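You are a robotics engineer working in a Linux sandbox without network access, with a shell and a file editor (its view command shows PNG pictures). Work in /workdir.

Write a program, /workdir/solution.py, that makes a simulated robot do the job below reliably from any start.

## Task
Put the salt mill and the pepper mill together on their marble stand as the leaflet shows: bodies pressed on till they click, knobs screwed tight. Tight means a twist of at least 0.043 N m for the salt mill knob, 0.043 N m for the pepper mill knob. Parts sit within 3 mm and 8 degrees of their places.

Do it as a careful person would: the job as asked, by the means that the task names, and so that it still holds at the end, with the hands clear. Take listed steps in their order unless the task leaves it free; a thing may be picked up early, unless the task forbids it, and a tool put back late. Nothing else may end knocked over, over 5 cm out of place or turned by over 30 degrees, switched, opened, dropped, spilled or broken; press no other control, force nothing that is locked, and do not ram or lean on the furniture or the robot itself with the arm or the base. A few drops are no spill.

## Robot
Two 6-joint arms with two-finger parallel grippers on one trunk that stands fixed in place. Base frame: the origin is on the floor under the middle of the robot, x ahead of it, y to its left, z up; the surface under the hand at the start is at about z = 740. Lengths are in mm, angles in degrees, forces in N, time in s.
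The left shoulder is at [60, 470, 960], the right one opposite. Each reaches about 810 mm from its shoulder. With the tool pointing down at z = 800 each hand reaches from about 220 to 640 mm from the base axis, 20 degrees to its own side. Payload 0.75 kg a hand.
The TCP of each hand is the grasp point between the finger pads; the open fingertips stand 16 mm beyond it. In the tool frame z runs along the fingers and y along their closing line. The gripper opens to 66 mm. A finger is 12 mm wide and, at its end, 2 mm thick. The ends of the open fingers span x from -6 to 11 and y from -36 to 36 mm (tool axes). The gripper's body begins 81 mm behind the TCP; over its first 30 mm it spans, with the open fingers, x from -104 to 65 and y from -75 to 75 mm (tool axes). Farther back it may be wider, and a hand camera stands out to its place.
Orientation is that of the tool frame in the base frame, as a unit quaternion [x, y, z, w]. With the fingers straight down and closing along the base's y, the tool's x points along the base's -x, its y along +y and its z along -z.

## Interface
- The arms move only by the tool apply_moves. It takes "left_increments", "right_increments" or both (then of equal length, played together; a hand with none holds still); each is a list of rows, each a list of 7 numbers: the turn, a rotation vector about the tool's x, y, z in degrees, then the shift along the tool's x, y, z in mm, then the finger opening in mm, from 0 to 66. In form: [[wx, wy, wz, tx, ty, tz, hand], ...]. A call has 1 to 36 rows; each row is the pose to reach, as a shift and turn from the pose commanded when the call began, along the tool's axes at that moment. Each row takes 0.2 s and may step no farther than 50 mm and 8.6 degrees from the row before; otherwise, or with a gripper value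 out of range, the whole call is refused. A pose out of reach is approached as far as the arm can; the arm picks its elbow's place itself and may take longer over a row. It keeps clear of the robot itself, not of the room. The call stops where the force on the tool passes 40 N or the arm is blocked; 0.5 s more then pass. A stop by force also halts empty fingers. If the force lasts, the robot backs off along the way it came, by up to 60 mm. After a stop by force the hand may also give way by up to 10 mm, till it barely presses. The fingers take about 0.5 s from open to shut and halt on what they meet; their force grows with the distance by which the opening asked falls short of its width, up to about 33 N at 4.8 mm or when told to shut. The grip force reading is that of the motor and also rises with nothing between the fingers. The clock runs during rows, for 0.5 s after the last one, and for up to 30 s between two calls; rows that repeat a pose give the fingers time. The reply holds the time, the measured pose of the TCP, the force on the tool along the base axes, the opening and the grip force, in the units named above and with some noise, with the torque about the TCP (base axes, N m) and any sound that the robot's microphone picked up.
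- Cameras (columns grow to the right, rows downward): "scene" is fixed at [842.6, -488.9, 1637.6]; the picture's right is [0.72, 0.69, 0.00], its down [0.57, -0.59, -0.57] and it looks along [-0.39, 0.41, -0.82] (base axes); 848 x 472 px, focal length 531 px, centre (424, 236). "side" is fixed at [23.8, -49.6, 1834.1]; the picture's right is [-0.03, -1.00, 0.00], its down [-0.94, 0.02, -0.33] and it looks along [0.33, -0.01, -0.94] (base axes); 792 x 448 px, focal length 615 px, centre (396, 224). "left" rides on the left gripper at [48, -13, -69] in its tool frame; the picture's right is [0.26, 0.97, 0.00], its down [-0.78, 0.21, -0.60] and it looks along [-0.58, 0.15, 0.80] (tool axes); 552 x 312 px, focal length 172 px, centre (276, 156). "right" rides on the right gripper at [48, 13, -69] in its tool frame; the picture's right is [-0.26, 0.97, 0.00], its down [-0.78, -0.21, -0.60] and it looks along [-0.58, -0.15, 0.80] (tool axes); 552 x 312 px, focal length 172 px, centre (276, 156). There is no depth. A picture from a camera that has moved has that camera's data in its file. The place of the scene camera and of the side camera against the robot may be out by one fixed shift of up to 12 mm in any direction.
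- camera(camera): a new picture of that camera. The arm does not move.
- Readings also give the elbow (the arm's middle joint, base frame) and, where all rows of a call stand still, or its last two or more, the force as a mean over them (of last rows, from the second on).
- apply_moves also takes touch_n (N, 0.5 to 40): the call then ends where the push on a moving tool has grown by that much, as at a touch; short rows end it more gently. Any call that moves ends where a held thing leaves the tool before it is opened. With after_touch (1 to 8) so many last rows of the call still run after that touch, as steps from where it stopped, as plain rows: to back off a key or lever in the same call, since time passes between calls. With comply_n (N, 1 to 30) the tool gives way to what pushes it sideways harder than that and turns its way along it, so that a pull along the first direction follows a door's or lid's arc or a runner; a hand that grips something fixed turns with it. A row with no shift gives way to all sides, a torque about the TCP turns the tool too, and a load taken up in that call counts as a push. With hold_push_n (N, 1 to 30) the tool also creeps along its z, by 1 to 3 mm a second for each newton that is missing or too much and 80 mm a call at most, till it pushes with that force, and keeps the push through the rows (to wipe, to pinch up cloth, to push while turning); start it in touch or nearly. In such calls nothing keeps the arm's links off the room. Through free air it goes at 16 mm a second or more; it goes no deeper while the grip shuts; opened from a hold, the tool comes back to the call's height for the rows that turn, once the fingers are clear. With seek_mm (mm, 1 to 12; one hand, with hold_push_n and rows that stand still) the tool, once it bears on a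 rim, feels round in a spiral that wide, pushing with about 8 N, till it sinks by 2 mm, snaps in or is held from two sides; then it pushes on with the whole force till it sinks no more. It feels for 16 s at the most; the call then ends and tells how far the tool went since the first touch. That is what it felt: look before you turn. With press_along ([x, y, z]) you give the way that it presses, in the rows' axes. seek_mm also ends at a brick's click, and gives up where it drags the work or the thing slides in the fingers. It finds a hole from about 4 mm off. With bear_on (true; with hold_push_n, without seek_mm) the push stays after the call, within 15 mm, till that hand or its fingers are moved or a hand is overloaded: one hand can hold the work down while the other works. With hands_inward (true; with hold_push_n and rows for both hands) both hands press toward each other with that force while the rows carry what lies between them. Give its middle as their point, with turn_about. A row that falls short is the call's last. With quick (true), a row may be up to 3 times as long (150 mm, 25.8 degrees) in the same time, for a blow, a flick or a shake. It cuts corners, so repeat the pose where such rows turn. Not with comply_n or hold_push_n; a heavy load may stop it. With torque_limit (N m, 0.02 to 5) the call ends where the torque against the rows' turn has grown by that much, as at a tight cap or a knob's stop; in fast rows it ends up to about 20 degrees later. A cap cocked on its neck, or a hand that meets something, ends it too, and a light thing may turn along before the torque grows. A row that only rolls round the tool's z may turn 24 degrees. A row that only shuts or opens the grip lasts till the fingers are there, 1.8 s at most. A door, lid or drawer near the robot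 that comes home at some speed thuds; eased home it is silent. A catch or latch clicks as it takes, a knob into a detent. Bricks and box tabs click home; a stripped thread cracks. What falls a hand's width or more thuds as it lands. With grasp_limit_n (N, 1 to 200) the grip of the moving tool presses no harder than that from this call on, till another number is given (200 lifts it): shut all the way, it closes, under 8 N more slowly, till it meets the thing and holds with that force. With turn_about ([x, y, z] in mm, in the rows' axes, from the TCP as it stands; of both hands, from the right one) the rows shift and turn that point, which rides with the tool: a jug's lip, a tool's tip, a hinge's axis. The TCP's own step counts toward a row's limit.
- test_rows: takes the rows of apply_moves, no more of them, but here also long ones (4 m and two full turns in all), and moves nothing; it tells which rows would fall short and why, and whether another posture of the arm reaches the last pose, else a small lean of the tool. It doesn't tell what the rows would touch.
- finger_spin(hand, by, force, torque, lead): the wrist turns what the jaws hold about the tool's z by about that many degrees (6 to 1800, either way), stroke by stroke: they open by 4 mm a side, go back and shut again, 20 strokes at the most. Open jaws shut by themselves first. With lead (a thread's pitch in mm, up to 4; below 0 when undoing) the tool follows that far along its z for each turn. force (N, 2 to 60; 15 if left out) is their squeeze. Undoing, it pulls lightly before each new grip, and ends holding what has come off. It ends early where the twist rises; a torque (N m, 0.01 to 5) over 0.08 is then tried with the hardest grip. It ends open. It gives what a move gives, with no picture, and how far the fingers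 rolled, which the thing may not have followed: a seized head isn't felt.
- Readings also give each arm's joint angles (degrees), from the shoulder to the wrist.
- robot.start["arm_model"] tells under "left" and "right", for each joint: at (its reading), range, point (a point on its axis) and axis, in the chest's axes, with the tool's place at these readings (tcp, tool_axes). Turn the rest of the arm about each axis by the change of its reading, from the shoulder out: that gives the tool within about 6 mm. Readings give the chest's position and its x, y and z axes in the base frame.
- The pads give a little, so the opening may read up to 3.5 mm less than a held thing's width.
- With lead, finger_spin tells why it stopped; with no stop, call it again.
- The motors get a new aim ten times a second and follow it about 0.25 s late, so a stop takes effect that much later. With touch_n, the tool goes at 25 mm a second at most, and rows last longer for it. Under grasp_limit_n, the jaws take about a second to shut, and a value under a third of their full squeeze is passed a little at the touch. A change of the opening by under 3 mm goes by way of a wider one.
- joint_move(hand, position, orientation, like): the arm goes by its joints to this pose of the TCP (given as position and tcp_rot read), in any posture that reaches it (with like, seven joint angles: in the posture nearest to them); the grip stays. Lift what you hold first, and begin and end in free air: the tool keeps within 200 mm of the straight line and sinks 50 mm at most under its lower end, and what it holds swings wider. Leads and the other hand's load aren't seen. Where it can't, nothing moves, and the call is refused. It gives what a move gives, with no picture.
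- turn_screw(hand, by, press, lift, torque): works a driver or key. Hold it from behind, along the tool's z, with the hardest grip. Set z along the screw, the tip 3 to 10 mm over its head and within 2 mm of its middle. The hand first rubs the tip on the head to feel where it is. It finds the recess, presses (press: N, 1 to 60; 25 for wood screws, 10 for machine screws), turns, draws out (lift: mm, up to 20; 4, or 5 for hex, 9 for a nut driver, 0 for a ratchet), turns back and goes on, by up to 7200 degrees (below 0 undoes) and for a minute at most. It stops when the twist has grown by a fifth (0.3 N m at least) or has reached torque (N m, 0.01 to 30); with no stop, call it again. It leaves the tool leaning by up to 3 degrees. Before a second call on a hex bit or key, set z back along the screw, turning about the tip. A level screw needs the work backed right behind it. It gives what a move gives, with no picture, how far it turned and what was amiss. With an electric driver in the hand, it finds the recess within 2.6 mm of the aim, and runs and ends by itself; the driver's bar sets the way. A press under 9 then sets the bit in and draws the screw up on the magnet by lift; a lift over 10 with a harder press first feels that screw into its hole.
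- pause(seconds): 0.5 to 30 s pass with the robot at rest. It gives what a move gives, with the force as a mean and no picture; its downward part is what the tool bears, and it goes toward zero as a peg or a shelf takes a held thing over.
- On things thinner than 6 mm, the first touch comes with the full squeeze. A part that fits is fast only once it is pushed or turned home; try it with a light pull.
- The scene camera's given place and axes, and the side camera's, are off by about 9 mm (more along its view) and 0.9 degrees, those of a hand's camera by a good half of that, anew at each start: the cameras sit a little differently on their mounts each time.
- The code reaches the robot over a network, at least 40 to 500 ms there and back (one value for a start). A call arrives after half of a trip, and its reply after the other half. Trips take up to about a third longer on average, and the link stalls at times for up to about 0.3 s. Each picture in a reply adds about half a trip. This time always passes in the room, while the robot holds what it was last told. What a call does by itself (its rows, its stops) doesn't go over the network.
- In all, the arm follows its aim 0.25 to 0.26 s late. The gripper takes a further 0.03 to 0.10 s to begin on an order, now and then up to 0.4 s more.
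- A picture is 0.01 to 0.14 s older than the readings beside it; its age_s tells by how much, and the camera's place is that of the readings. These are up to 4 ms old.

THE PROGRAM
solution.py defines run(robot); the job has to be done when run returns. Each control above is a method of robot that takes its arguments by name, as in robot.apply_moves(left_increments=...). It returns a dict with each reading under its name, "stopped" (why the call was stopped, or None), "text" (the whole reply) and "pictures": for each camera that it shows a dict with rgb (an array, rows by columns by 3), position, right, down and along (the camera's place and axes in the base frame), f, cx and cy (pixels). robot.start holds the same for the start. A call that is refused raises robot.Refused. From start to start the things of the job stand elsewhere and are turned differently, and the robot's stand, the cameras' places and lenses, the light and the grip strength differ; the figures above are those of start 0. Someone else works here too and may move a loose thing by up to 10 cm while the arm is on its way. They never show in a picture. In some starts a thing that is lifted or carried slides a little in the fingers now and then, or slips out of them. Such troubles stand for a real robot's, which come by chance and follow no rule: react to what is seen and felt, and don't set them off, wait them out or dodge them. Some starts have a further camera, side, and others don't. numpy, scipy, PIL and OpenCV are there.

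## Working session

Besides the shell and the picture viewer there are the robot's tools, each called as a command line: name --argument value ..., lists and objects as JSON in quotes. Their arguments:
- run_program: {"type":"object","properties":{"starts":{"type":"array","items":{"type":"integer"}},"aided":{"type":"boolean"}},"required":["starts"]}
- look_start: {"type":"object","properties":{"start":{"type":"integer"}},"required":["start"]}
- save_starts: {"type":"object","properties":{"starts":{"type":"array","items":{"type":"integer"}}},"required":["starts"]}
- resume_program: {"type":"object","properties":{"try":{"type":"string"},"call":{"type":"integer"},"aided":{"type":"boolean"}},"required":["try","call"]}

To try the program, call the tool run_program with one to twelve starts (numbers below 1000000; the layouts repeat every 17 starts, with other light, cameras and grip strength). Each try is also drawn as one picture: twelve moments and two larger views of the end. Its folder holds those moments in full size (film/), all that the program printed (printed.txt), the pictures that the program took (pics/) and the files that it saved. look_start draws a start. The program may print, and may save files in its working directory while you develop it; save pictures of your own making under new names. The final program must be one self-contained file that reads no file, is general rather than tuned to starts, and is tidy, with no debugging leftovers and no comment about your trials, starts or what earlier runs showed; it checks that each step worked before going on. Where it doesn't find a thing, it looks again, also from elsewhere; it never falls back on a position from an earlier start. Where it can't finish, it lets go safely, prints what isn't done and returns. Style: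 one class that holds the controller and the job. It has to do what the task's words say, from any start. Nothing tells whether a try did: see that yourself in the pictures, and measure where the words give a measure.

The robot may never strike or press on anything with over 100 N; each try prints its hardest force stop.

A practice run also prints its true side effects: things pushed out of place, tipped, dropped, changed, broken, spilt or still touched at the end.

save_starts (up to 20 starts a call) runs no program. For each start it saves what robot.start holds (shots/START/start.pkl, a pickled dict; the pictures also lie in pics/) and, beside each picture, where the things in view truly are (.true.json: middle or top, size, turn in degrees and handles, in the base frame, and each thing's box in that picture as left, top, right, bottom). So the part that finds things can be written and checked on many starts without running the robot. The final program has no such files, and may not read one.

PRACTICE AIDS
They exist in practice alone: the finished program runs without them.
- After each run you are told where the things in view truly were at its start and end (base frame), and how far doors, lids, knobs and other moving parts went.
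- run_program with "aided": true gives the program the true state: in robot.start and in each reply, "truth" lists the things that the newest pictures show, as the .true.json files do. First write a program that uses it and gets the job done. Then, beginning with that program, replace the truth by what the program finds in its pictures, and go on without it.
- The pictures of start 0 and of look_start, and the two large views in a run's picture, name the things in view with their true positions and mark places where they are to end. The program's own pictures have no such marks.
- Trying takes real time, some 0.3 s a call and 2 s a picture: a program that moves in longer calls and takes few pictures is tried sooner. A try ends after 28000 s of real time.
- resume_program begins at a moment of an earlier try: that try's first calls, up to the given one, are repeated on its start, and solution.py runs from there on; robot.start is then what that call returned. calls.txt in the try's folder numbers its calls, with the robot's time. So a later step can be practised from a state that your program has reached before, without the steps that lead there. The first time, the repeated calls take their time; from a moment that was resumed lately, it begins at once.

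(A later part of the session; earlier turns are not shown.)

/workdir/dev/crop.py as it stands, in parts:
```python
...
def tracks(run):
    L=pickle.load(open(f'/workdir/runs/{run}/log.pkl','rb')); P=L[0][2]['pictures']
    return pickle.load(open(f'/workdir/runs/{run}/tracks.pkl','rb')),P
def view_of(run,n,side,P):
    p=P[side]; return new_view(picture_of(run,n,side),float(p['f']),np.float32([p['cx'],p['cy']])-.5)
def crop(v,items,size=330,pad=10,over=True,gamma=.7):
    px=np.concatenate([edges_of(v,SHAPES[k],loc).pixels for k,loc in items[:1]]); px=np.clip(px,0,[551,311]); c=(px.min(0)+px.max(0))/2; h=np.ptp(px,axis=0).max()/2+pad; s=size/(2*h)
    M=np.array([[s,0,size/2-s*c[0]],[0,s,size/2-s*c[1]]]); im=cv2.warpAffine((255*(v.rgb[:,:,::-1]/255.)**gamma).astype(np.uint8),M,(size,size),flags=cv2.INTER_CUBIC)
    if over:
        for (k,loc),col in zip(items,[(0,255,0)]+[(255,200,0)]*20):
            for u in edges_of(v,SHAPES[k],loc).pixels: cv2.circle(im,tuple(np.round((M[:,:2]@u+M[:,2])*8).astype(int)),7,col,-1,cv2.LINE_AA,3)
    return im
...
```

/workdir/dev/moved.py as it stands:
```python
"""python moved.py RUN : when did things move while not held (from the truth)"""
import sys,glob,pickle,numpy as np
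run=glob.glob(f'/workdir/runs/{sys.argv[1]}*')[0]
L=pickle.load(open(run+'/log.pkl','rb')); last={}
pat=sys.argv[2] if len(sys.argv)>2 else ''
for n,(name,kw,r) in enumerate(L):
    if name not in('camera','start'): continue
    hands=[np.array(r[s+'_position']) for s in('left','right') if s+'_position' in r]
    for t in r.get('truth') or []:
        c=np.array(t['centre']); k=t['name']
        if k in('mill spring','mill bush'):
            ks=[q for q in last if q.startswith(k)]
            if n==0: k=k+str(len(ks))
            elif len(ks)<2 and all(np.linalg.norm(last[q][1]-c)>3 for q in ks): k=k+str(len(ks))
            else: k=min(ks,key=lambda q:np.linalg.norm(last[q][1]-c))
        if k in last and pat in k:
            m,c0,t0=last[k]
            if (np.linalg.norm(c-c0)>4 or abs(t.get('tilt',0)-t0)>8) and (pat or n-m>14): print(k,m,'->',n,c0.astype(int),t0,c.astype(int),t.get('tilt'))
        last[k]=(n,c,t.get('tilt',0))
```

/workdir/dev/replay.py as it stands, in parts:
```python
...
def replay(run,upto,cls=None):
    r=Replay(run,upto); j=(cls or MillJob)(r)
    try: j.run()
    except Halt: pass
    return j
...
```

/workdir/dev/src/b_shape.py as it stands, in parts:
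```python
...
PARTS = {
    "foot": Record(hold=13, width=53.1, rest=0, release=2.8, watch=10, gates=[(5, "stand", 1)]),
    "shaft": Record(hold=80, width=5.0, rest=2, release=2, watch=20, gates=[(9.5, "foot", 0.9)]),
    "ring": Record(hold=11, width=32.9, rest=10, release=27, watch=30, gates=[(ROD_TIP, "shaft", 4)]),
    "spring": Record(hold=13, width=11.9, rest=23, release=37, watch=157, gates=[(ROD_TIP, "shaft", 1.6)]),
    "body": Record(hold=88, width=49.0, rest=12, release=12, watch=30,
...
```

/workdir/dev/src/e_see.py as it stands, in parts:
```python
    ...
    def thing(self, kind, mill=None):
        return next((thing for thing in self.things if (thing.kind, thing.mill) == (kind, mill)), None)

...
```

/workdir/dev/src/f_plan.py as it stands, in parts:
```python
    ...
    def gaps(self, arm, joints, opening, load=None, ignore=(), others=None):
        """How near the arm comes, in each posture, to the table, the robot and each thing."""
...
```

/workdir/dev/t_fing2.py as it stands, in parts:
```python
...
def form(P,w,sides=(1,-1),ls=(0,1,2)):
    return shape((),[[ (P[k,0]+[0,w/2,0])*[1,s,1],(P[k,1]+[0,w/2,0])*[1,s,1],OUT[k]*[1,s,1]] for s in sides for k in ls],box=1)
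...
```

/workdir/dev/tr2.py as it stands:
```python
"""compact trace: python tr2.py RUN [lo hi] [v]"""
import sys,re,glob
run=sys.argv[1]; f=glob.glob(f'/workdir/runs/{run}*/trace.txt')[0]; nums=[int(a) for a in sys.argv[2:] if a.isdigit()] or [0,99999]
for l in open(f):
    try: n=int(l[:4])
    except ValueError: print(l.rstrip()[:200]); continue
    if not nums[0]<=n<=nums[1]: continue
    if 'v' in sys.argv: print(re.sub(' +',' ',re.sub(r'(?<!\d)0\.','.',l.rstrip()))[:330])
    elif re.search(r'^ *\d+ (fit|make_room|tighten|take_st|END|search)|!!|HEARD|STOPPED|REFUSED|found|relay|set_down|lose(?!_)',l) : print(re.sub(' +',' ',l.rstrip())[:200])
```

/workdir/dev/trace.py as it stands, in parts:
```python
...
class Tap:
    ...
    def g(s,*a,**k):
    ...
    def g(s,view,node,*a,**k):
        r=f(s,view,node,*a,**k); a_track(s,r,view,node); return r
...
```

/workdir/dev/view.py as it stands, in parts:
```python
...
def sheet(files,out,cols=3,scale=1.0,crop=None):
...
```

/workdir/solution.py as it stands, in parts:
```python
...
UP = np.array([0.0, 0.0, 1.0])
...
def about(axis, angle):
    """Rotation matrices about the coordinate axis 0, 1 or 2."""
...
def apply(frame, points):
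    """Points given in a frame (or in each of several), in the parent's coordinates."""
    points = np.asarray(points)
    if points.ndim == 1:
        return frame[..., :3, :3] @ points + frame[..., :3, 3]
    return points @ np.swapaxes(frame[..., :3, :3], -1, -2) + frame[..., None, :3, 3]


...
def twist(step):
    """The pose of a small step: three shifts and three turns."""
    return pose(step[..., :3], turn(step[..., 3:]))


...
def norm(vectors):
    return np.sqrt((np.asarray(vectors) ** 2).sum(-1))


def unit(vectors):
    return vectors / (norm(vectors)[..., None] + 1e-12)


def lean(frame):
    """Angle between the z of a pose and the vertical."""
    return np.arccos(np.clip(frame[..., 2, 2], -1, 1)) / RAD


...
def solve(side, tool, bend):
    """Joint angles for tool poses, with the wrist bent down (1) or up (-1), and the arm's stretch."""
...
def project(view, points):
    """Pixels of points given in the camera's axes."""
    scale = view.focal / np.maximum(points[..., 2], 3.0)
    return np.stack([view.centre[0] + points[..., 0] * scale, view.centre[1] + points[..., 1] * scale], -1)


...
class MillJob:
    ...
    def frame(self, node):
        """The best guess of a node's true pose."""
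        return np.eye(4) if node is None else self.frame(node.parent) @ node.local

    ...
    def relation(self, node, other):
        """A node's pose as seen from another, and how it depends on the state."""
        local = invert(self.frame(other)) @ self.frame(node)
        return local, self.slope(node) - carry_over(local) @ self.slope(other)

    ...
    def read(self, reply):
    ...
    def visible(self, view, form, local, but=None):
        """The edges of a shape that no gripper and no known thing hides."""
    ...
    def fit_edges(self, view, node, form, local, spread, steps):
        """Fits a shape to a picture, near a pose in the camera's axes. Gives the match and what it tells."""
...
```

View /workdir/v/a.png

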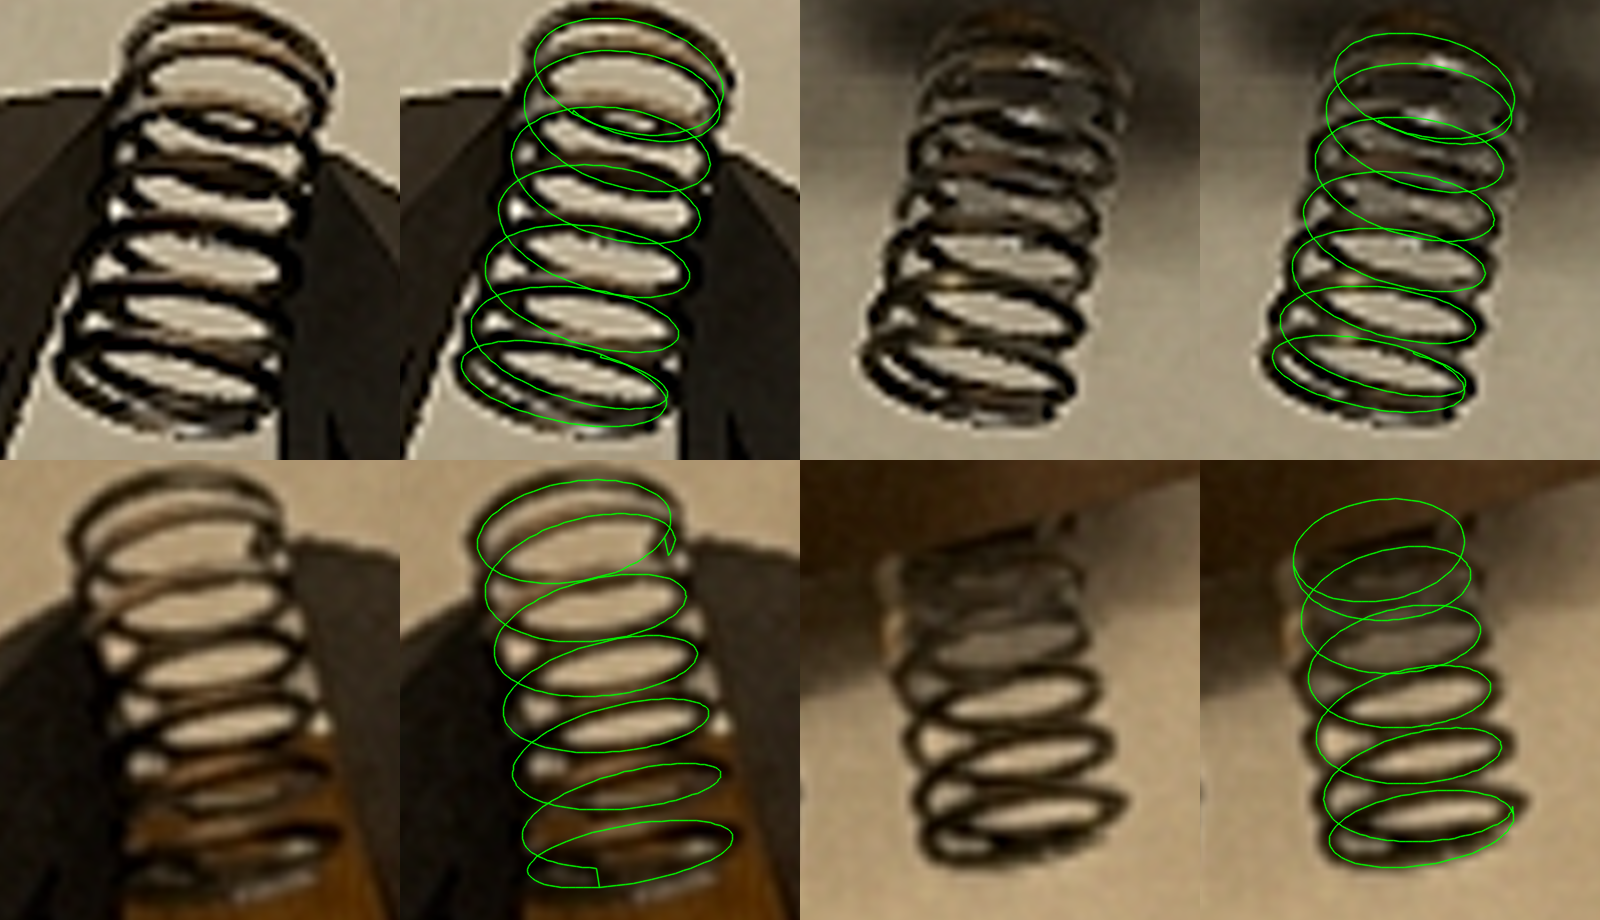

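```bash
cd /workdir/dev; cat >> replay.py <<'E'
def own_code(run):
    """namespace of the code that made a run"""
    s=open(f'/workdir/runs/{run}/solution.py').read().split('# ======== development hooks')[0]; G={}; exec(compile(s,'old','exec'),G); return G
E
cat > t36.py <<'E'
from replay import *
run=sys.argv[1]; upto=int(sys.argv[2]); G=own_code(run)
def coil(phase):
    t=np.r_[np.linspace(0,1,72,endpoint=False),np.linspace(0,5.5,396),np.linspace(.5,1.5,72)]
    z=np.r_[np.full(72,.4),np.linspace(.5,21.5,396),np.full(72,21.7)]
    ax=about(2,360*t+phase); c=ax[:,:,0]*5.8+UP*z[:,None]
    tg=unit(ax[:,:,1]+UP*np.r_[np.zeros(72),np.full(396,.105),np.zeros(72)][:,None])
    return Record(**{**vars(G['SHAPES']['spring']),'wire':np.stack([c,tg]),'coiled':False})
COILS=[coil(p) for p in range(0,360,45)]
old=G['outline']
def outline2(form,eye,gap):
    if not hasattr(form,'wire'): return old(form,eye,gap)
    c,t=form.wire[:,::max(1,round(gap/.4))]; s=unit(np.cross(t,eye-c))
    return np.concatenate([np.stack([c+.7*w*s,t,w*s]) for w in (1,-1)],1)
G['outline']=outline2; OUT=[]
class J(G['MillJob']):
    def track(s,view,node,*a,**k):
        if node.kind=='spring':
            loc,slope=s.relation(node,view.arm.camera); m=apply(loc,node.form.middle)
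            if 40<m[2]<260 and (np.abs(m[:2])<m[2]*view.centre/view.focal).all() and (s.robot.n>200 or s.robot.n>100 and not hasattr(s,'hush')):
                sp=slope@s.cov@slope.T; st=s.random.bit_generator.state; t0=time.process_time()
                if view.arm.held is not node and node.parent and node.parent.kind=='tool': sp=sp+np.diag([4,4,1,0,0,0])
                fits=[(s.fit_edges(view,node,c,loc,sp,None),c) for c in COILS]; s.random.bit_generator.state=st; fits=[f for f in fits if f[0]]
                if fits:
                    f,c=max(fits,key=lambda f:f[0].match); step=sp@np.linalg.solve(np.eye(6)+f.information@sp,f.pull)
                    e=s.visible(view,c,loc@twist(step),node); w=s.frame(node)@twist(step)
                    print(s.robot.n,view.arm.side[0],'d%.0f n%d'%(m[2],len(e.own)),'m %.2f min %.2f'%(f.match,min(q[0].match for q in fits)),'fit',apply(w,UP*11).round(1),'was',apply(s.frame(node),UP*11).round(1),'lean %.1f'%lean(w),[t['centre'] for t in s.robot.L[s.robot.n][2]['truth'] if 'spring' in t['name'] and norm(np.array(t['centre'])-apply(w,UP*11))<15],'%.2fs'%(time.process_time()-t0))
                    OUT.append((s.robot.n,view.rgb,e.pixels,project(view,m),f.match,m[2]))
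        return super().track(view,node,*a,**k)
    def find_things(s,*a):
        s.hush=1; r=super().find_things(*a); del s.hush; return r
j=replay(run,upto,J); pickle.dump(OUT,open(f'/tmp/{run}.sp','wb'))
E
(python t36.py 035_start1 735 > /tmp/o1 2>&1 &  python t36.py 035_start0 556 > /tmp/o0 2>&1; wait); cat /tmp/o0 /tmp/o1 | tr -s ' ' | awk '$1>440 || NR%3==0' | cut -c1-150
```

```text
450 l d155 n180 m 0.33 min 0.24 fit [411.7 206.8 762.8] was [411.6 207.3 762.7] lean 1.2 [[417.0, 208.0, 763.0]] 0.16s
452 l d107 n270 m 0.39 min 0.26 fit [412. 209. 761.7] was [411.4 208. 762.8] lean 0.3 [[417.0, 208.0, 763.0]] 0.19s
454 l d88 n360 m 0.39 min 0.24 fit [411.8 208.2 762.5] was [411.6 208.4 762.5] lean 0.2 [[417.0, 208.0, 763.0]] 0.13s
462 l d84 n270 m 0.34 min 0.25 fit [412. 208.6 820.3] was [411.9 209.2 820.2] lean 1.8 [[417.0, 209.0, 821.0]] 0.20s
470 l d85 n263 m 0.30 min 0.25 fit [423.7 -85.4 951.6] was [424.2 -86.1 951.5] lean 1.7 [[429.0, -84.0, 952.0]] 0.31s
471 r d157 n31 m 0.36 min 0.17 fit [424.3 -84.8 950.8] was [424.2 -86.1 951.5] lean 3.1 [[429.0, -84.0, 952.0]] 0.17s
473 l d85 n271 m 0.30 min 0.26 fit [424.8 -85.7 941.8] was [424.8 -86.4 941. ] lean 6.7 [[430.0, -85.0, 941.0]] 0.36s
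474 r d160 n24 m 0.22 min 0.11 fit [424.4 -86.1 942. ] was [424.8 -86.4 941. ] lean 2.7 [[430.0, -85.0, 941.0]] 0.19s
477 l d85 n272 m 0.32 min 0.27 fit [423.2 -86.8 932.8] was [423.5 -87.5 932.4] lean 1.4 [[428.0, -87.0, 932.0]] 0.44s
478 r d160 n16 m 0.27 min 0.16 fit [423.5 -86.9 931.9] was [423.5 -87.5 932.4] lean 2.0 [[428.0, -87.0, 932.0]] 0.13s
496 l d141 n131 m 0.30 min 0.21 fit [424.5 -86.8 791. ] was [424.9 -87. 791.3] lean 2.4 [[430.0, -86.0, 792.0]] 0.18s
498 l d141 n144 m 0.28 min 0.21 fit [425. -87.9 792.1] was [424.9 -86.9 791.3] lean 2.6 [[430.0, -86.0, 792.0]] 0.22s
507 r d149 n209 m 0.22 min 0.20 fit [ 528.2 -465.9 749.6] was [ 527.5 -465.9 751.1] lean 0.4 [[533.0, -465.0, 751.0]] 0.20s
509 r d105 n263 m 0.34 min 0.20 fit [ 528.2 -467.9 751.4] was [ 528. -466. 751.1] lean 0.5 [[533.0, -465.0, 751.0]] 0.12s
511 r d85 n321 m 0.28 min 0.17 fit [ 528.3 -467.1 750.4] was [ 528. -466. 751.1] lean 0.7 [[533.0, -465.0, 751.0]] 0.13s
517 r d80 n264 m 0.38 min 0.23 fit [ 525.3 -466.2 808.4] was [ 525.4 -465.4 809. ] lean 1.5 [[530.0, -464.0, 809.0]] 0.25s
524 r d80 n276 m 0.37 min 0.26 fit [526.3 -63.3 953.3] was [526. -64.2 954.2] lean 1.8 [[532.0, -64.0, 954.0]] 0.26s
525 l d160 n27 m 0.29 min 0.18 fit [525.4 -64. 953.6] was [526.1 -64.2 954.2] lean 0.4 [[532.0, -64.0, 954.0]] 0.10s
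527 r d80 n265 m 0.36 min 0.22 fit [525.7 -63.7 943.5] was [525.3 -64.7 944.5] lean 2.3 [[531.0, -64.0, 944.0]] 0.43s
528 l d161 n41 m 0.33 min 0.22 fit [526.1 -65.4 942.4] was [525.3 -64.7 944.5] lean 2.4 [[531.0, -64.0, 943.0]] 0.15s
531 r d80 n265 m 0.35 min 0.24 fit [525.2 -63. 928.7] was [524.9 -63.8 929.5] lean 1.5 [[531.0, -63.0, 929.0]] 0.39s
532 l d162 n39 m 0.34 min 0.24 fit [525. -63.1 928.5] was [524.9 -63.8 929.5] lean 1.3 [[531.0, -63.0, 929.0]] 0.18s
549 r d137 n138 m 0.21 min 0.17 fit [527.1 -63.7 790.6] was [526.5 -64. 790.9] lean 2.0 [[532.0, -64.0, 792.0]] 0.25s
551 r d137 n140 m 0.20 min 0.15 fit [527.3 -64. 791.5] was [526.5 -64. 790.9] lean 1.0 [[532.0, -64.0, 792.0]] 0.26s
Making room: there is no way to bring the top to its place.
Making room: there is no way to bring the top to its place.
Making room: there is no way to bring the top to its place.
272 l d204 n156 m 0.24 min 0.16 fit [602.7 245.6 751.4] was [601.1 245.7 751.2] lean 0.2 [[603.0, 246.0, 751.0]] 0.19s
salt shaft: the shaft does not sit right.
pepper shaft: the spring is not where it was.
405 r d205 n156 m 0.20 min 0.17 fit [ 476.4 -252.6 763.5] was [ 478.3 -251.6 763.1] lean 0.2 [[478.0, -252.0, 763.0]] 0.13s
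413 r d205 n156 m 0.20 min 0.17 fit [ 476.6 -252.4 763.3] was [ 478.5 -251.6 763. ] lean 0.2 [[478.0, -252.0, 763.0]] 0.13s
417 r d206 n156 m 0.13 min 0.10 fit [ 478.3 -251.4 763.5] was [ 478.2 -252. 763. ] lean 0.1 [[478.0, -252.0, 763.0]] 0.16s
pepper ring: the ring has to be taken another way.
pepper ring: the ring has to be taken another way.
pepper ring: the ring has to be taken another way.
pepper ring: the ring has to be taken another way.
pepper ring: the ring has to be taken another way.
620 l d153 n180 m 0.37 min 0.22 fit [603.5 245.7 750. ] was [601.5 245.6 751.3] lean 0.7 [[603.0, 246.0, 751.0]] 0.16s
622 l d105 n270 m 0.38 min 0.22 fit [603.5 245.9 750.4] was [601. 245.1 751.8] lean 0.6 [[603.0, 246.0, 751.0]] 0.15s
624 l d84 n360 m 0.37 min 0.22 fit [602.7 245.9 750.9] was [601.3 245.1 751.6] lean 0.3 [[603.0, 246.0, 751.0]] 0.16s
632 l d79 n290 m 0.38 min 0.23 fit [603.8 244. 811.1] was [602.2 243.6 812. ] lean 0.8 [[604.0, 244.0, 811.0]] 0.25s
639 l d79 n287 m 0.36 min 0.25 fit [444.1 -38.4 955.7] was [443.8 -37. 956.7] lean 0.8 [[444.0, -37.0, 957.0]] 0.28s
640 r d174 n57 m 0.30 min 0.20 fit [441.7 -35. 956.2] was [443.8 -37. 956.7] lean 5.9 [[444.0, -37.0, 957.0]] 0.15s
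642 l d79 n288 m 0.35 min 0.25 fit [443.1 -34.3 941. ] was [442.9 -33.3 941.7] lean 0.9 [[444.0, -34.0, 942.0]] 0.33s
643 r d176 n50 m 0.26 min 0.18 fit [444. -34.2 941. ] was [442.9 -33.3 941.7] lean 5.6 [[444.0, -33.0, 942.0]] 0.21s
646 l d79 n287 m 0.36 min 0.24 fit [443.6 -36.3 930.5] was [443.3 -35. 931.4] lean 1.0 [[444.0, -35.0, 931.0]] 0.33s
647 r d174 n100 m 0.15 min 0.12 fit [452. -43.6 929.7] was [443.3 -35. 931.5] lean 7.4 [[443.0, -35.0, 931.0]] 0.16s
665 l d141 n149 m 0.31 min 0.23 fit [442.7 -35.4 792.2] was [442.9 -35.3 791.9] lean 3.4 [[442.0, -36.0, 792.0]] 0.23s
667 l d141 n146 m 0.32 min 0.23 fit [442.4 -35.2 792.5] was [442.9 -35.3 791.9] lean 2.3 [[442.0, -36.0, 792.0]] 0.23s
676 r d163 n180 m 0.17 min 0.11 fit [ 477.9 -251.6 763.2] was [ 478.3 -252.2 763. ] lean 0.4 [[478.0, -252.0, 763.0]] 0.16s
678 r d114 n270 m 0.22 min 0.20 fit [ 477.8 -252.3 763.2] was [ 478.3 -252.2 763. ] lean 0.3 [[478.0, -252.0, 763.0]] 0.24s
680 r d93 n360 m 0.25 min 0.14 fit [ 478.2 -252.6 762.7] was [ 478.2 -253.2 762.5] lean 0.3 [[478.0, -252.0, 763.0]] 0.17s
688 r d90 n268 m 0.24 min 0.19 fit [ 475.8 -249.7 822.2] was [ 477.9 -252.3 821.1] lean 2.0 [[477.0, -252.0, 822.0]] 0.28s
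695 r d90 n255 m 0.26 min 0.19 fit [539.2 1.7 954.1] was [539.2 6.1 955.3] lean 2.4 [[541.0, 0.0, 954.0]] 0.26s
696 l d158 n13 m 0.58 min 0.10 fit [538.5 0.3 955.6] was [539.1 6. 955.2] lean 0.5 [[541.0, 0.0, 954.0]] 0.09s
698 r d90 n249 m 0.23 min 0.17 fit [536.6 -0.9 944.5] was [537.5 4.6 945. ] lean 0.2 [[540.0, -2.0, 944.0]] 0.26s
699 l d158 n41 m 0.25 min 0.05 fit [534.4 -2.1 940.5] was [537.5 4.6 945. ] lean 3.8 [[540.0, -2.0, 944.0]] 0.09s
702 r d90 n252 m 0.25 min 0.20 fit [536.5 2.9 926.4] was [536.8 4.6 926.9] lean 0.9 [[539.0, -2.0, 926.0]] 0.29s
705 r d90 n249 m 0.26 min 0.18 fit [536.5 0.8 926.5] was [536.8 4.9 926.4] lean 3.4 [[539.0, -2.0, 926.0]] 0.29s
708 r d90 n255 m 0.24 min 0.20 fit [537.4 2.4 927.2] was [537. 4.8 927.3] lean 5.5 [[540.0, -2.0, 928.0]] 0.32s
711 r d90 n256 m 0.27 min 0.16 fit [538.1 1.9 929.2] was [537.1 4.9 930.2] lean 0.3 [[540.0, -2.0, 931.0]] 0.42s
728 r d152 n110 m 0.14 min 0.05 fit [543.4 2.8 787.9] was [538.7 5.2 791.5] lean 4.2 [] 0.20s
730 r d152 n94 m 0.09 min 0.06 fit [536.6 5.1 790.8] was [538.7 5.2 791.5] lean 3.5 [] 0.19s
```

```bash
cd /workdir/dev; cat > t33.py <<'E'
from replay import *
ims=[]; run='035_start1'; T,P=tracks(run)
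for n,k in ((920,'body'),(1265,'knob'),(361,'spring'),(776,'body'),(729,'ring'),(728,'ring'),(309,'foot'),(310,'foot')):
    c=[t for t in T if t[0]==n and t[2]==k]
    if not c: print('none',n); continue
    t=min(c,key=lambda t:norm(t[3][:3,3])); v=view_of(run,n,t[1],P); items=[(k,t[3])]+[(u[2],u[3]) for u in T if u[0]==n and u is not t and u[2] in PARTS]
    for o in (False,True): ims.append(crop(v,items,size=340,pad=12,over=o)); cv2.putText(ims[-1],'%d %.2f'%(n,t[4] or 0),(4,14),0,.5,(0,0,255),1)
sheet(ims,'/workdir/v/a.png',4)
E
python t33.py
```

```text
(no output)
```

View /workdir/v/a.png

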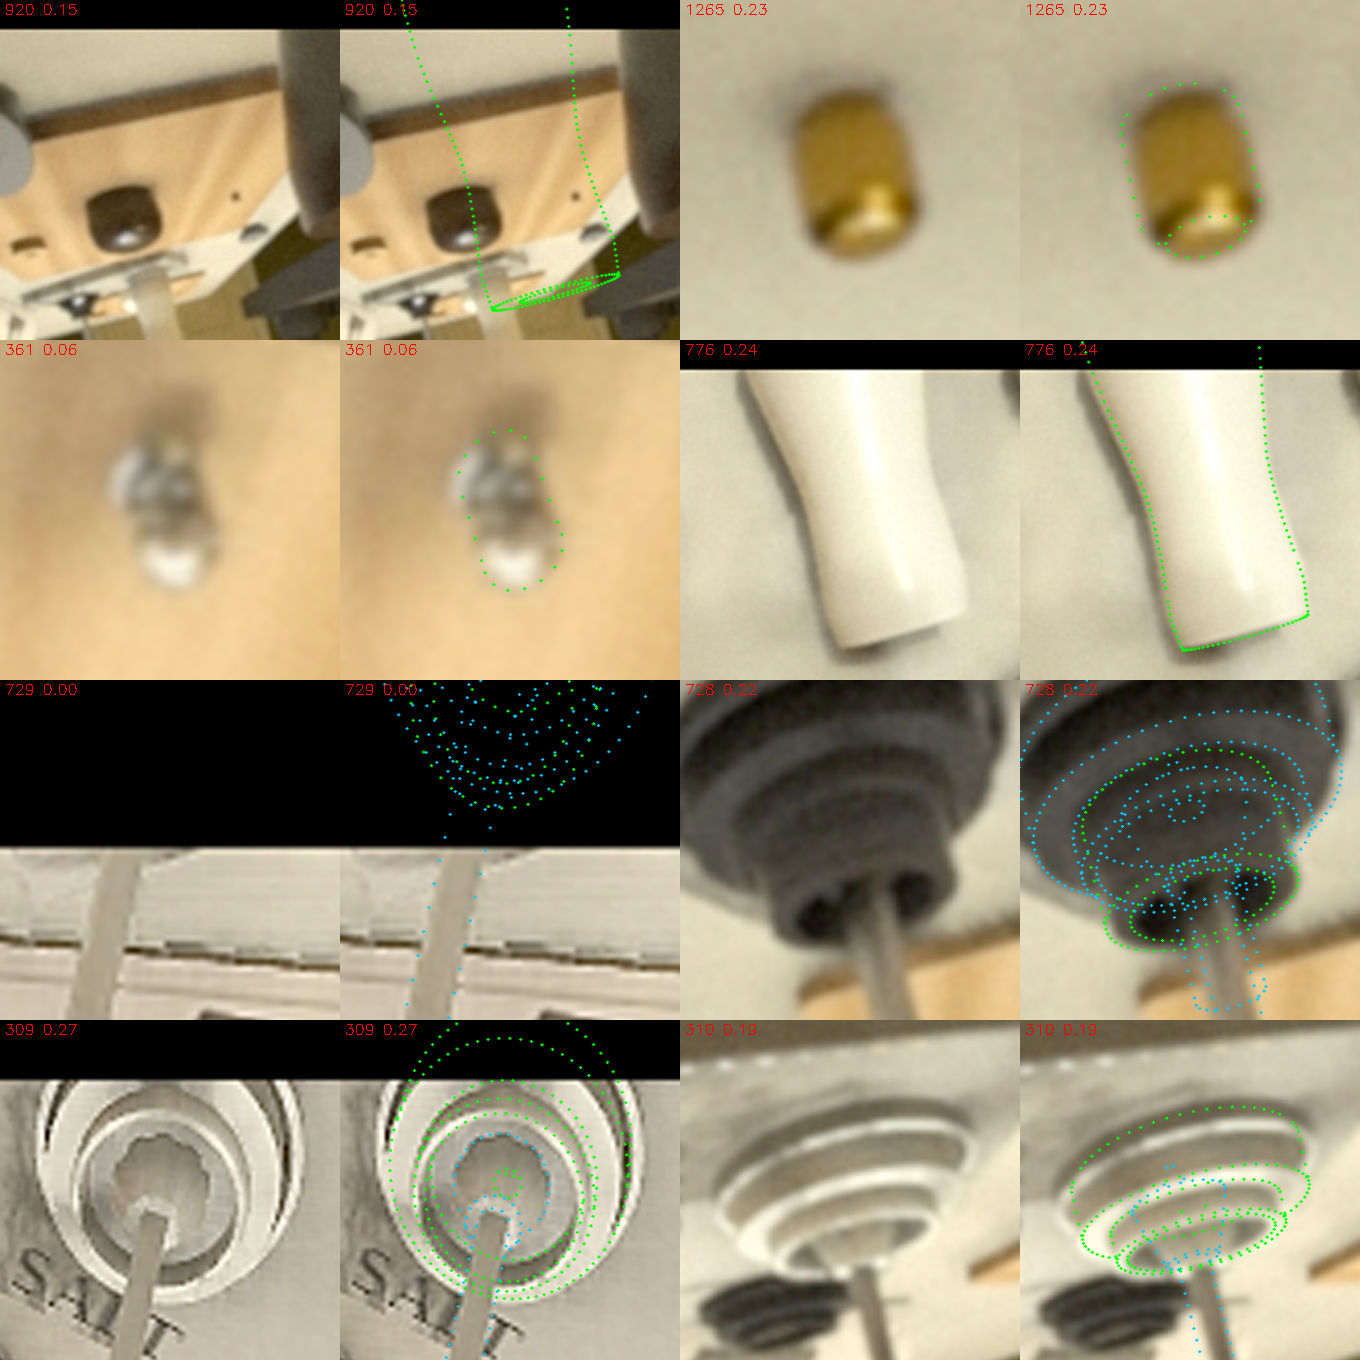

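```bash
cd /workdir/dev; python moved.py 035_start1 "pepper mill body" | head -3; python moved.py 035_start1 "pepper mill knob" | head -3;  python tr2.py 035_start1 1344 2300 v | grep "=>\|hold\|!!" | sed 's/^\([0-9]*\).*\([lr]:Pkno[.0-9]*\).*=>/\1 \2/' | awk 'NR<8 || NR%5==0' | cut -c1-150; sed -n '1360,1385p' ../runs/035_start1/calls.txt | cut -c1-120
```

```text
pepper mill body 526 -> 535 [ 444 -451  790] 0 [ 414 -538  790] 0
pepper mill body 952 -> 960 [ 414 -538  790] 0 [ 413 -539  848] 0
pepper mill body 960 -> 968 [ 413 -539  848] 0 [541   6 996] 3
1344 . hold top left stroke 82 c9
1348 l:Pkno.26 [.04 .73] h151.7 l3.6 T[540 4 838]/0
1362 r:Pkno.14 [.04 .73] h151.7 l3.6 T[540 5 838]/0
1374 r:Pkno.20 [.06 .8 ] h151.6 l3.1 T[540 4 838]/0 Mz .15 .08
1384 r:Pkno.24 [.06 .81] h151.7 l3.1 T[540 4 838]/0 Mz .16 .04
1394 r:Pkno.23 [-.08 .87] h151.6 l3.0 T[540 4 838]/0 Mz .18 -.02
1404 r:Pkno.12 [.12 1.05] h151.4 l2.9 T[540 4 838]/0 Mz .15 .00
1434 r:Pkno.23 [.14 1.04] h151.4 l2.9 T[540 5 838]/0 Mz .12 -.03
1481 r:Pkno.22 [.15 1.04] h151.4 l2.9 T[540 4 838]/0 Mz .10 -.04
1531 r:Pkno.23 [.15 1.03] h151.4 l2.9 T[540 4 838]/0 Mz .13 .02
1577 r:Pkno.26 [.23 1.11] h148.2 l2.4 T[540 4 838]/0 Mz .14 -.01
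1627 r:Pkno.25 [-.29 1.8 ] h147.7 l1.2 T[540 4 837]/0 Mz .19 -.02
1677 r:Pkno.15 [-.48 2.03] h147.6 l1.3 T[540 4 837]/0 Mz .21 -.11
1727 r:Pkno.15 [-.76 2.51] h147.5 l1.7 T[540 4 838]/0 Mz .24 -.11
1777 r:Pkno.08 [-.63 2.9 ] h147.6 l1.7 T[540 4 838]/0 Mz .21 -.10
1827 r:Pkno.07 [-.63 3.11] h147.6 l1.9 T[540 4 838]/0 Mz .27 -.17
1877 r:Pkno.08 [-1.02 2.99] h147.6 l2.1 T[540 4 837]/0 Mz .26 -.10
1927 r:Pkno.09 [-.87 3.08] h147.5 l2.0 T[540 4 838]/0 Mz .22 -.09
1972 r:Pkno.11 [-1.15 2.67] h147.8 l1.4 T[541 4 838]/0 Mz .24 -.03
2015 l:Pkno.41 [-.79 .87] h146.3 l1.9 T[541 5 839]/0 Mz .32 -.20
2061 l:Pkno.52 [-.82 .29] h146.2 l1.0 T[541 5 839]/0 Mz .32 -.16
2108 l:Pkno.52 [-.83 .22] h146.5 l1.0 T[541 5 838]/0 Mz .33 -.04
2156 l:Pkno.52 [-.8 .2] h146.3 l.5 T[541 5 839]/0 Mz .30 -.11
2203 l:Pkno.53 [-.73 .12] h146.1 l.4 T[541 5 838]/0 Mz .30 -.10
2252 l:Pkno.47 [-.59 .15] h146.0 l.3 T[541 5 838]/0 Mz .31 -.13
1360 1524.1 s joint_move
1361 1525.3 s pause
1362 1525.4 s camera
1363 1527.0 s apply_moves
1364 1527.2 s camera
1365 1528.5 s apply_moves
1366 1528.7 s camera
1367 1529.8 s apply_moves
1368 1530.7 s apply_moves
1369 1532.3 s apply_moves
1370 1537.8 s apply_moves
1371 1538.8 s apply_moves
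1372 1544.0 s apply_moves
1373 1544.2 s camera
1374 1544.5 s camera
1375 1545.5 s apply_moves
1376 1546.3 s apply_moves
1377 1547.2 s apply_moves
1378 1548.0 s apply_moves
1379 1549.6 s apply_moves
1380 1555.1 s apply_moves
1381 1556.1 s apply_moves
1382 1561.6 s apply_moves
1383 1561.7 s camera
1384 1562.1 s camera
1385 1563.1 s apply_moves
```

```bash
cd /workdir/dev; cat > t33.py <<'E'
from replay import *
ims=[]
for run,ns in (('035_start1',(1384,1577,1877,2061)),('035_start0',(1100,1250,1400,1640))):
  T,P=tracks(run)
  for n in ns:
    k='knob'; c=[t for t in T if n-12<t[0]<=n and t[2]==k and t[4] is not None]
    t=max(c,key=lambda t:t[0]); n=t[0]; v=view_of(run,n,t[1],P); items=[(k,t[3])]+[(u[2],u[3]) for u in T if u[0]==n and u is not t and u[2] in('top',)]
    for o in (False,True): ims.append(crop(v,items,size=340,pad=18,over=o)); cv2.putText(ims[-1],'%d %.2f'%(n,t[4] or 0),(4,14),0,.5,(0,0,255),1)
sheet(ims,'/workdir/v/a.png',4)
E
python t33.py
```

```text
(no output)
```

View /workdir/v/a.png

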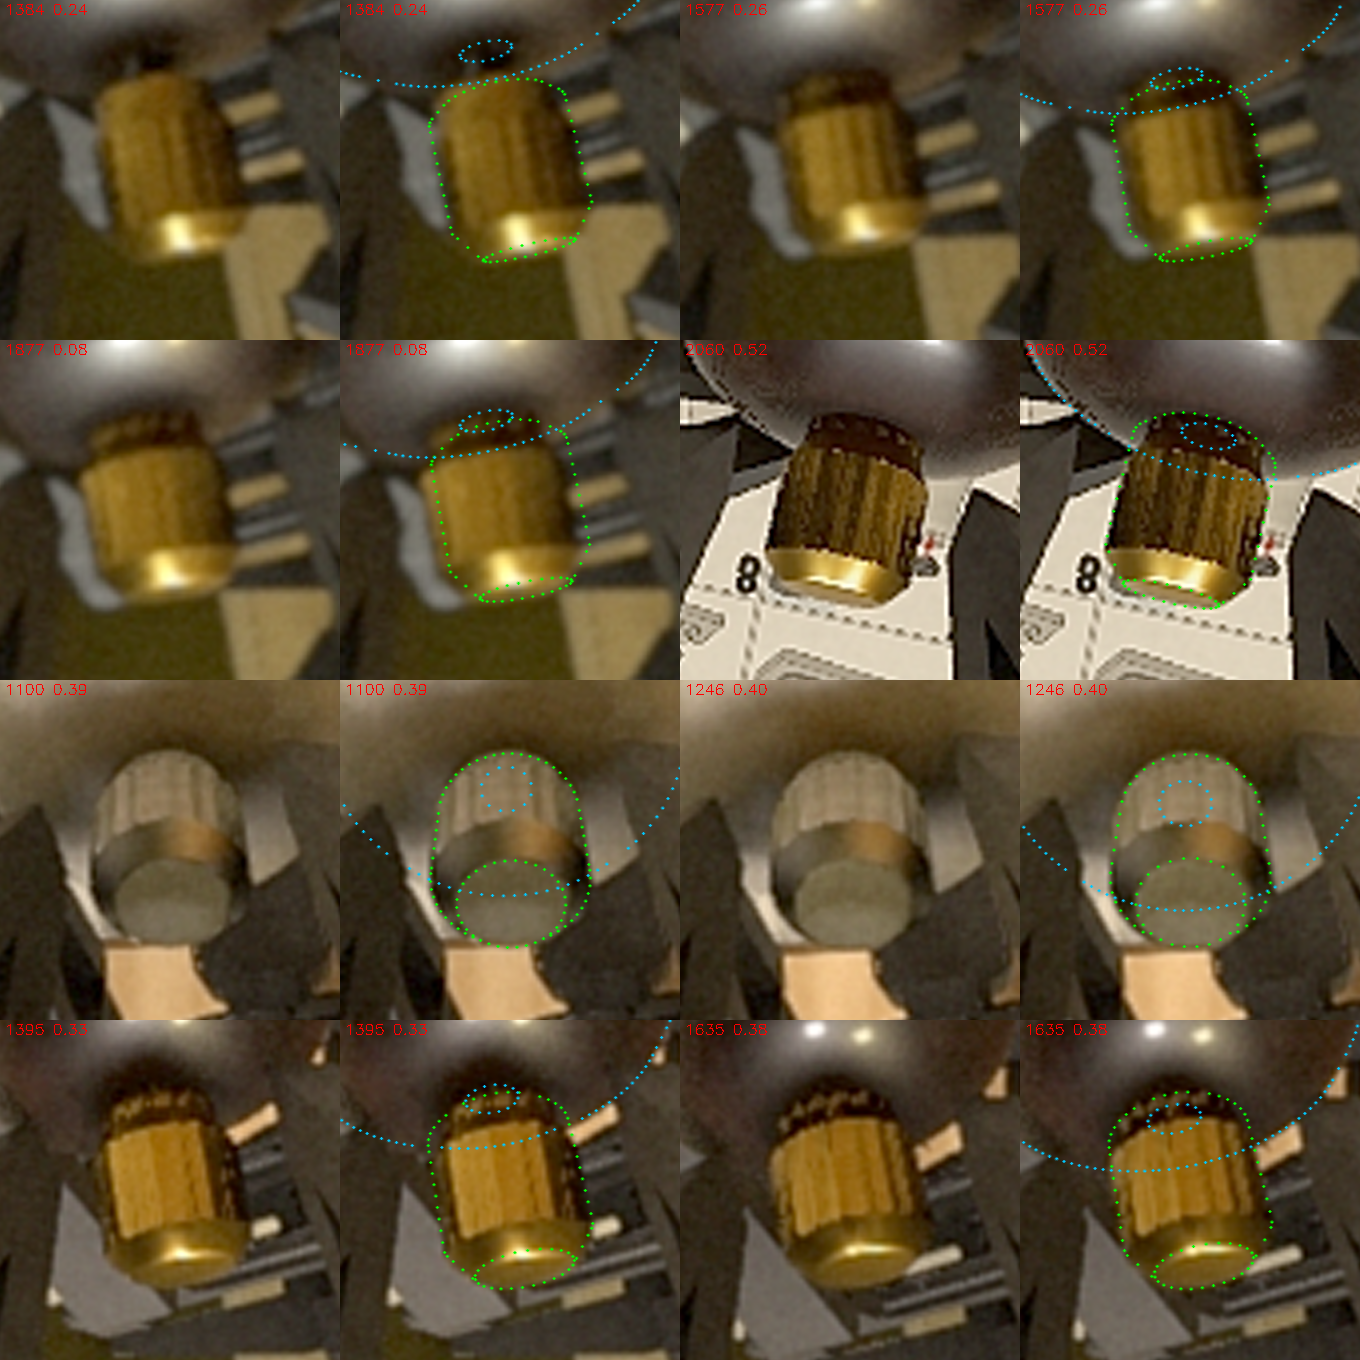

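```bash
cd /workdir/dev; cat > t37.py <<'E'
from replay import *
run='035_start1'; G=own_code(run)
class J(G['MillJob']):
    def rate_picks(s,arm,tools,bends,opening,lift,ignore=()):
        r=super().rate_picks(arm,tools,bends,opening,lift,ignore)
        if len(tools)==1 and 520<s.robot.n<570:
            p=s.thing('ring','pepper'); f=s.frame(p); g=s.gaps(arm,r[0][0],opening)
            names=['floor','trunk','other']+[t.kind for t in s.things]
            print(s.robot.n,'cost',r[1],'frame',f[:3,3].round(1),'lean %.1f'%lean(f),'tcp',tools[0,:3,3].round(1),'y_z %.2f'%tools[0,2,1],[(names[i],g[:,i].round(1)) for i in np.flatnonzero(g.min(0)<9)])
        return r
    def pick(s,part,plan):
        if 520<s.robot.n<570:
            f=s.frame(part); print('plan',round(plan.pick_cost,1),f[:3,3].round(1),'lean %.1f'%lean(f)); s.rate_picks(plan.arm,f[None]@plan.hold,np.sign(plan.joints[4:5]),plan.opening,60)
        return super().pick(part,plan)
j=replay(run,566,J)
E
python t37.py 2>&1 | tail -22 | cut -c1-260
```

```text
530 cost [6.15] frame [ 307.8 -220.8  739.5] lean 0.1 tcp [ 306.5 -225.6  758.6] y_z -0.00 [('floor', array([30. , 29.8, 10.5,  0.9, 30. ])), ('trunk', array([ 4.1, 11.2, 17.2, 20.2, 20.2])), ('board', array([30. , 22.3,  5.8, -0.1, 30. ])), ('ring', array([30
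535 cost [inf] frame [ 310.5 -217.4  737.8] lean 1.4 tcp [ 309.5 -221.8  757. ] y_z 0.01 [('floor', array([30. , 28.7,  8.9, -1. , 30. ])), ('trunk', array([ 6.8, 15.3, 21. , 23.8, 23.8])), ('board', array([30. , 19.6,  2.6, -3. , 30. ])), ('ring', array([30. 
pepper ring: the ring has to be taken another way.
plan 2.8 [ 310.5 -217.4  737.8] lean 1.4
538 cost [2.81] frame [ 310.5 -217.4  737.8] lean 1.4 tcp [ 315.4 -216.9  758.9] y_z 0.02 [('floor', array([30. , 30. , 11.3, -0. , 30. ])), ('board', array([30. , 22.8,  6.6,  2.3, 30. ])), ('ring', array([30. , 29.4,  7.8,  7.3, 30. ]))]
542 cost [inf] frame [ 302.3 -221.4  735.9] lean 1.3 tcp [ 306.4 -221.2  757.1] y_z 0.01 [('floor', array([30. , 30. , 10.2, -1.5, 30. ])), ('board', array([30. , 22.3, 10.9,  6.4, 30. ])), ('ring', array([30. , 29.4,  7.8,  7.3, 30. ]))]
pepper ring: the ring has to be taken another way.
plan 3.8 [ 302.3 -221.4  735.9] lean 1.3
544 cost [3.77] frame [ 302.3 -221.4  735.9] lean 1.3 tcp [ 308.4 -222.9  758.1] y_z 0.00 [('floor', array([30. , 30. , 10.6, -0.2, 30. ])), ('board', array([30. , 21. ,  6.2,  0.2, 30. ])), ('ring', array([30. , 30. ,  8.5,  7.1, 30. ]))]
547 cost [inf] frame [ 302.2 -219.2  735. ] lean 1.2 tcp [ 308.3 -220.8  757.2] y_z 0.00 [('floor', array([30. , 30. ,  9.7, -1.1, 30. ])), ('board', array([30. , 20.1,  5.3, -0.7, 30. ])), ('ring', array([30. , 30. ,  8.5,  7.1, 30. ]))]
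pepper ring: the ring has to be taken another way.
plan 4.1 [ 302.2 -219.2  735. ] lean 1.2
549 cost [4.08] frame [ 302.2 -219.2  735. ] lean 1.2 tcp [ 308.9 -221.   757.8] y_z 0.00 [('floor', array([30. , 30. , 10.4, -0.4, 30. ])), ('board', array([30. , 20.8,  5.6, -0.1, 30. ])), ('ring', array([30. , 30. ,  8.9,  7. , 30. ]))]
552 cost [inf] frame [ 300.7 -218.9  734.8] lean 1.4 tcp [ 307.4 -220.6  757.6] y_z 0.01 [('floor', array([30. , 30. , 10.1, -0.7, 30. ])), ('board', array([30. , 20.6,  5.8, -0.2, 30. ])), ('ring', array([30. , 30. ,  8.9,  7. , 30. ]))]
pepper ring: the ring has to be taken another way.
plan 5.1 [ 300.7 -218.9  734.8] lean 1.4
554 cost [5.08] frame [ 300.7 -218.9  734.8] lean 1.4 tcp [ 306.8 -222.4  757.8] y_z 0.00 [('floor', array([30. , 30. , 10.5, -0.4, 30. ])), ('board', array([30. , 20.9,  4.3,  0.2, 30. ])), ('ring', array([30. , 30. ,  5.5,  3. , 30. ]))]
558 cost [inf] frame [ 302.4 -217.4  734.7] lean 1.7 tcp [ 308.3 -220.9  757.8] y_z -0.01 [('floor', array([30. , 30. , 10.3, -0.6, 30. ])), ('board', array([30. , 21.1,  3.4, -1. , 30. ])), ('ring', array([30. , 30. ,  5.5,  3. , 30. ]))]
pepper ring: the ring has to be taken another way.
plan 3.8 [ 302.4 -217.4  734.7] lean 1.7
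560 cost [3.77] frame [ 302.4 -217.4  734.7] lean 1.7 tcp [ 309.1 -219.1  757.8] y_z 0.00 [('floor', array([30. , 30. , 10.5, -0.4, 30. ])), ('board', array([30. , 21. ,  5.5,  0.7, 30. ])), ('ring', array([30., 30.,  9.,  7., 30.]))]
564 cost [3.58] frame [ 300.7 -218.7  734.9] lean 1.7 tcp [ 307.5 -220.4  758. ] y_z 0.00 [('floor', array([30. , 30. , 10.6, -0.3, 30. ])), ('board', array([30. , 21.2,  6.3,  0.8, 30. ])), ('ring', array([30., 30.,  9.,  7., 30.]))]
```

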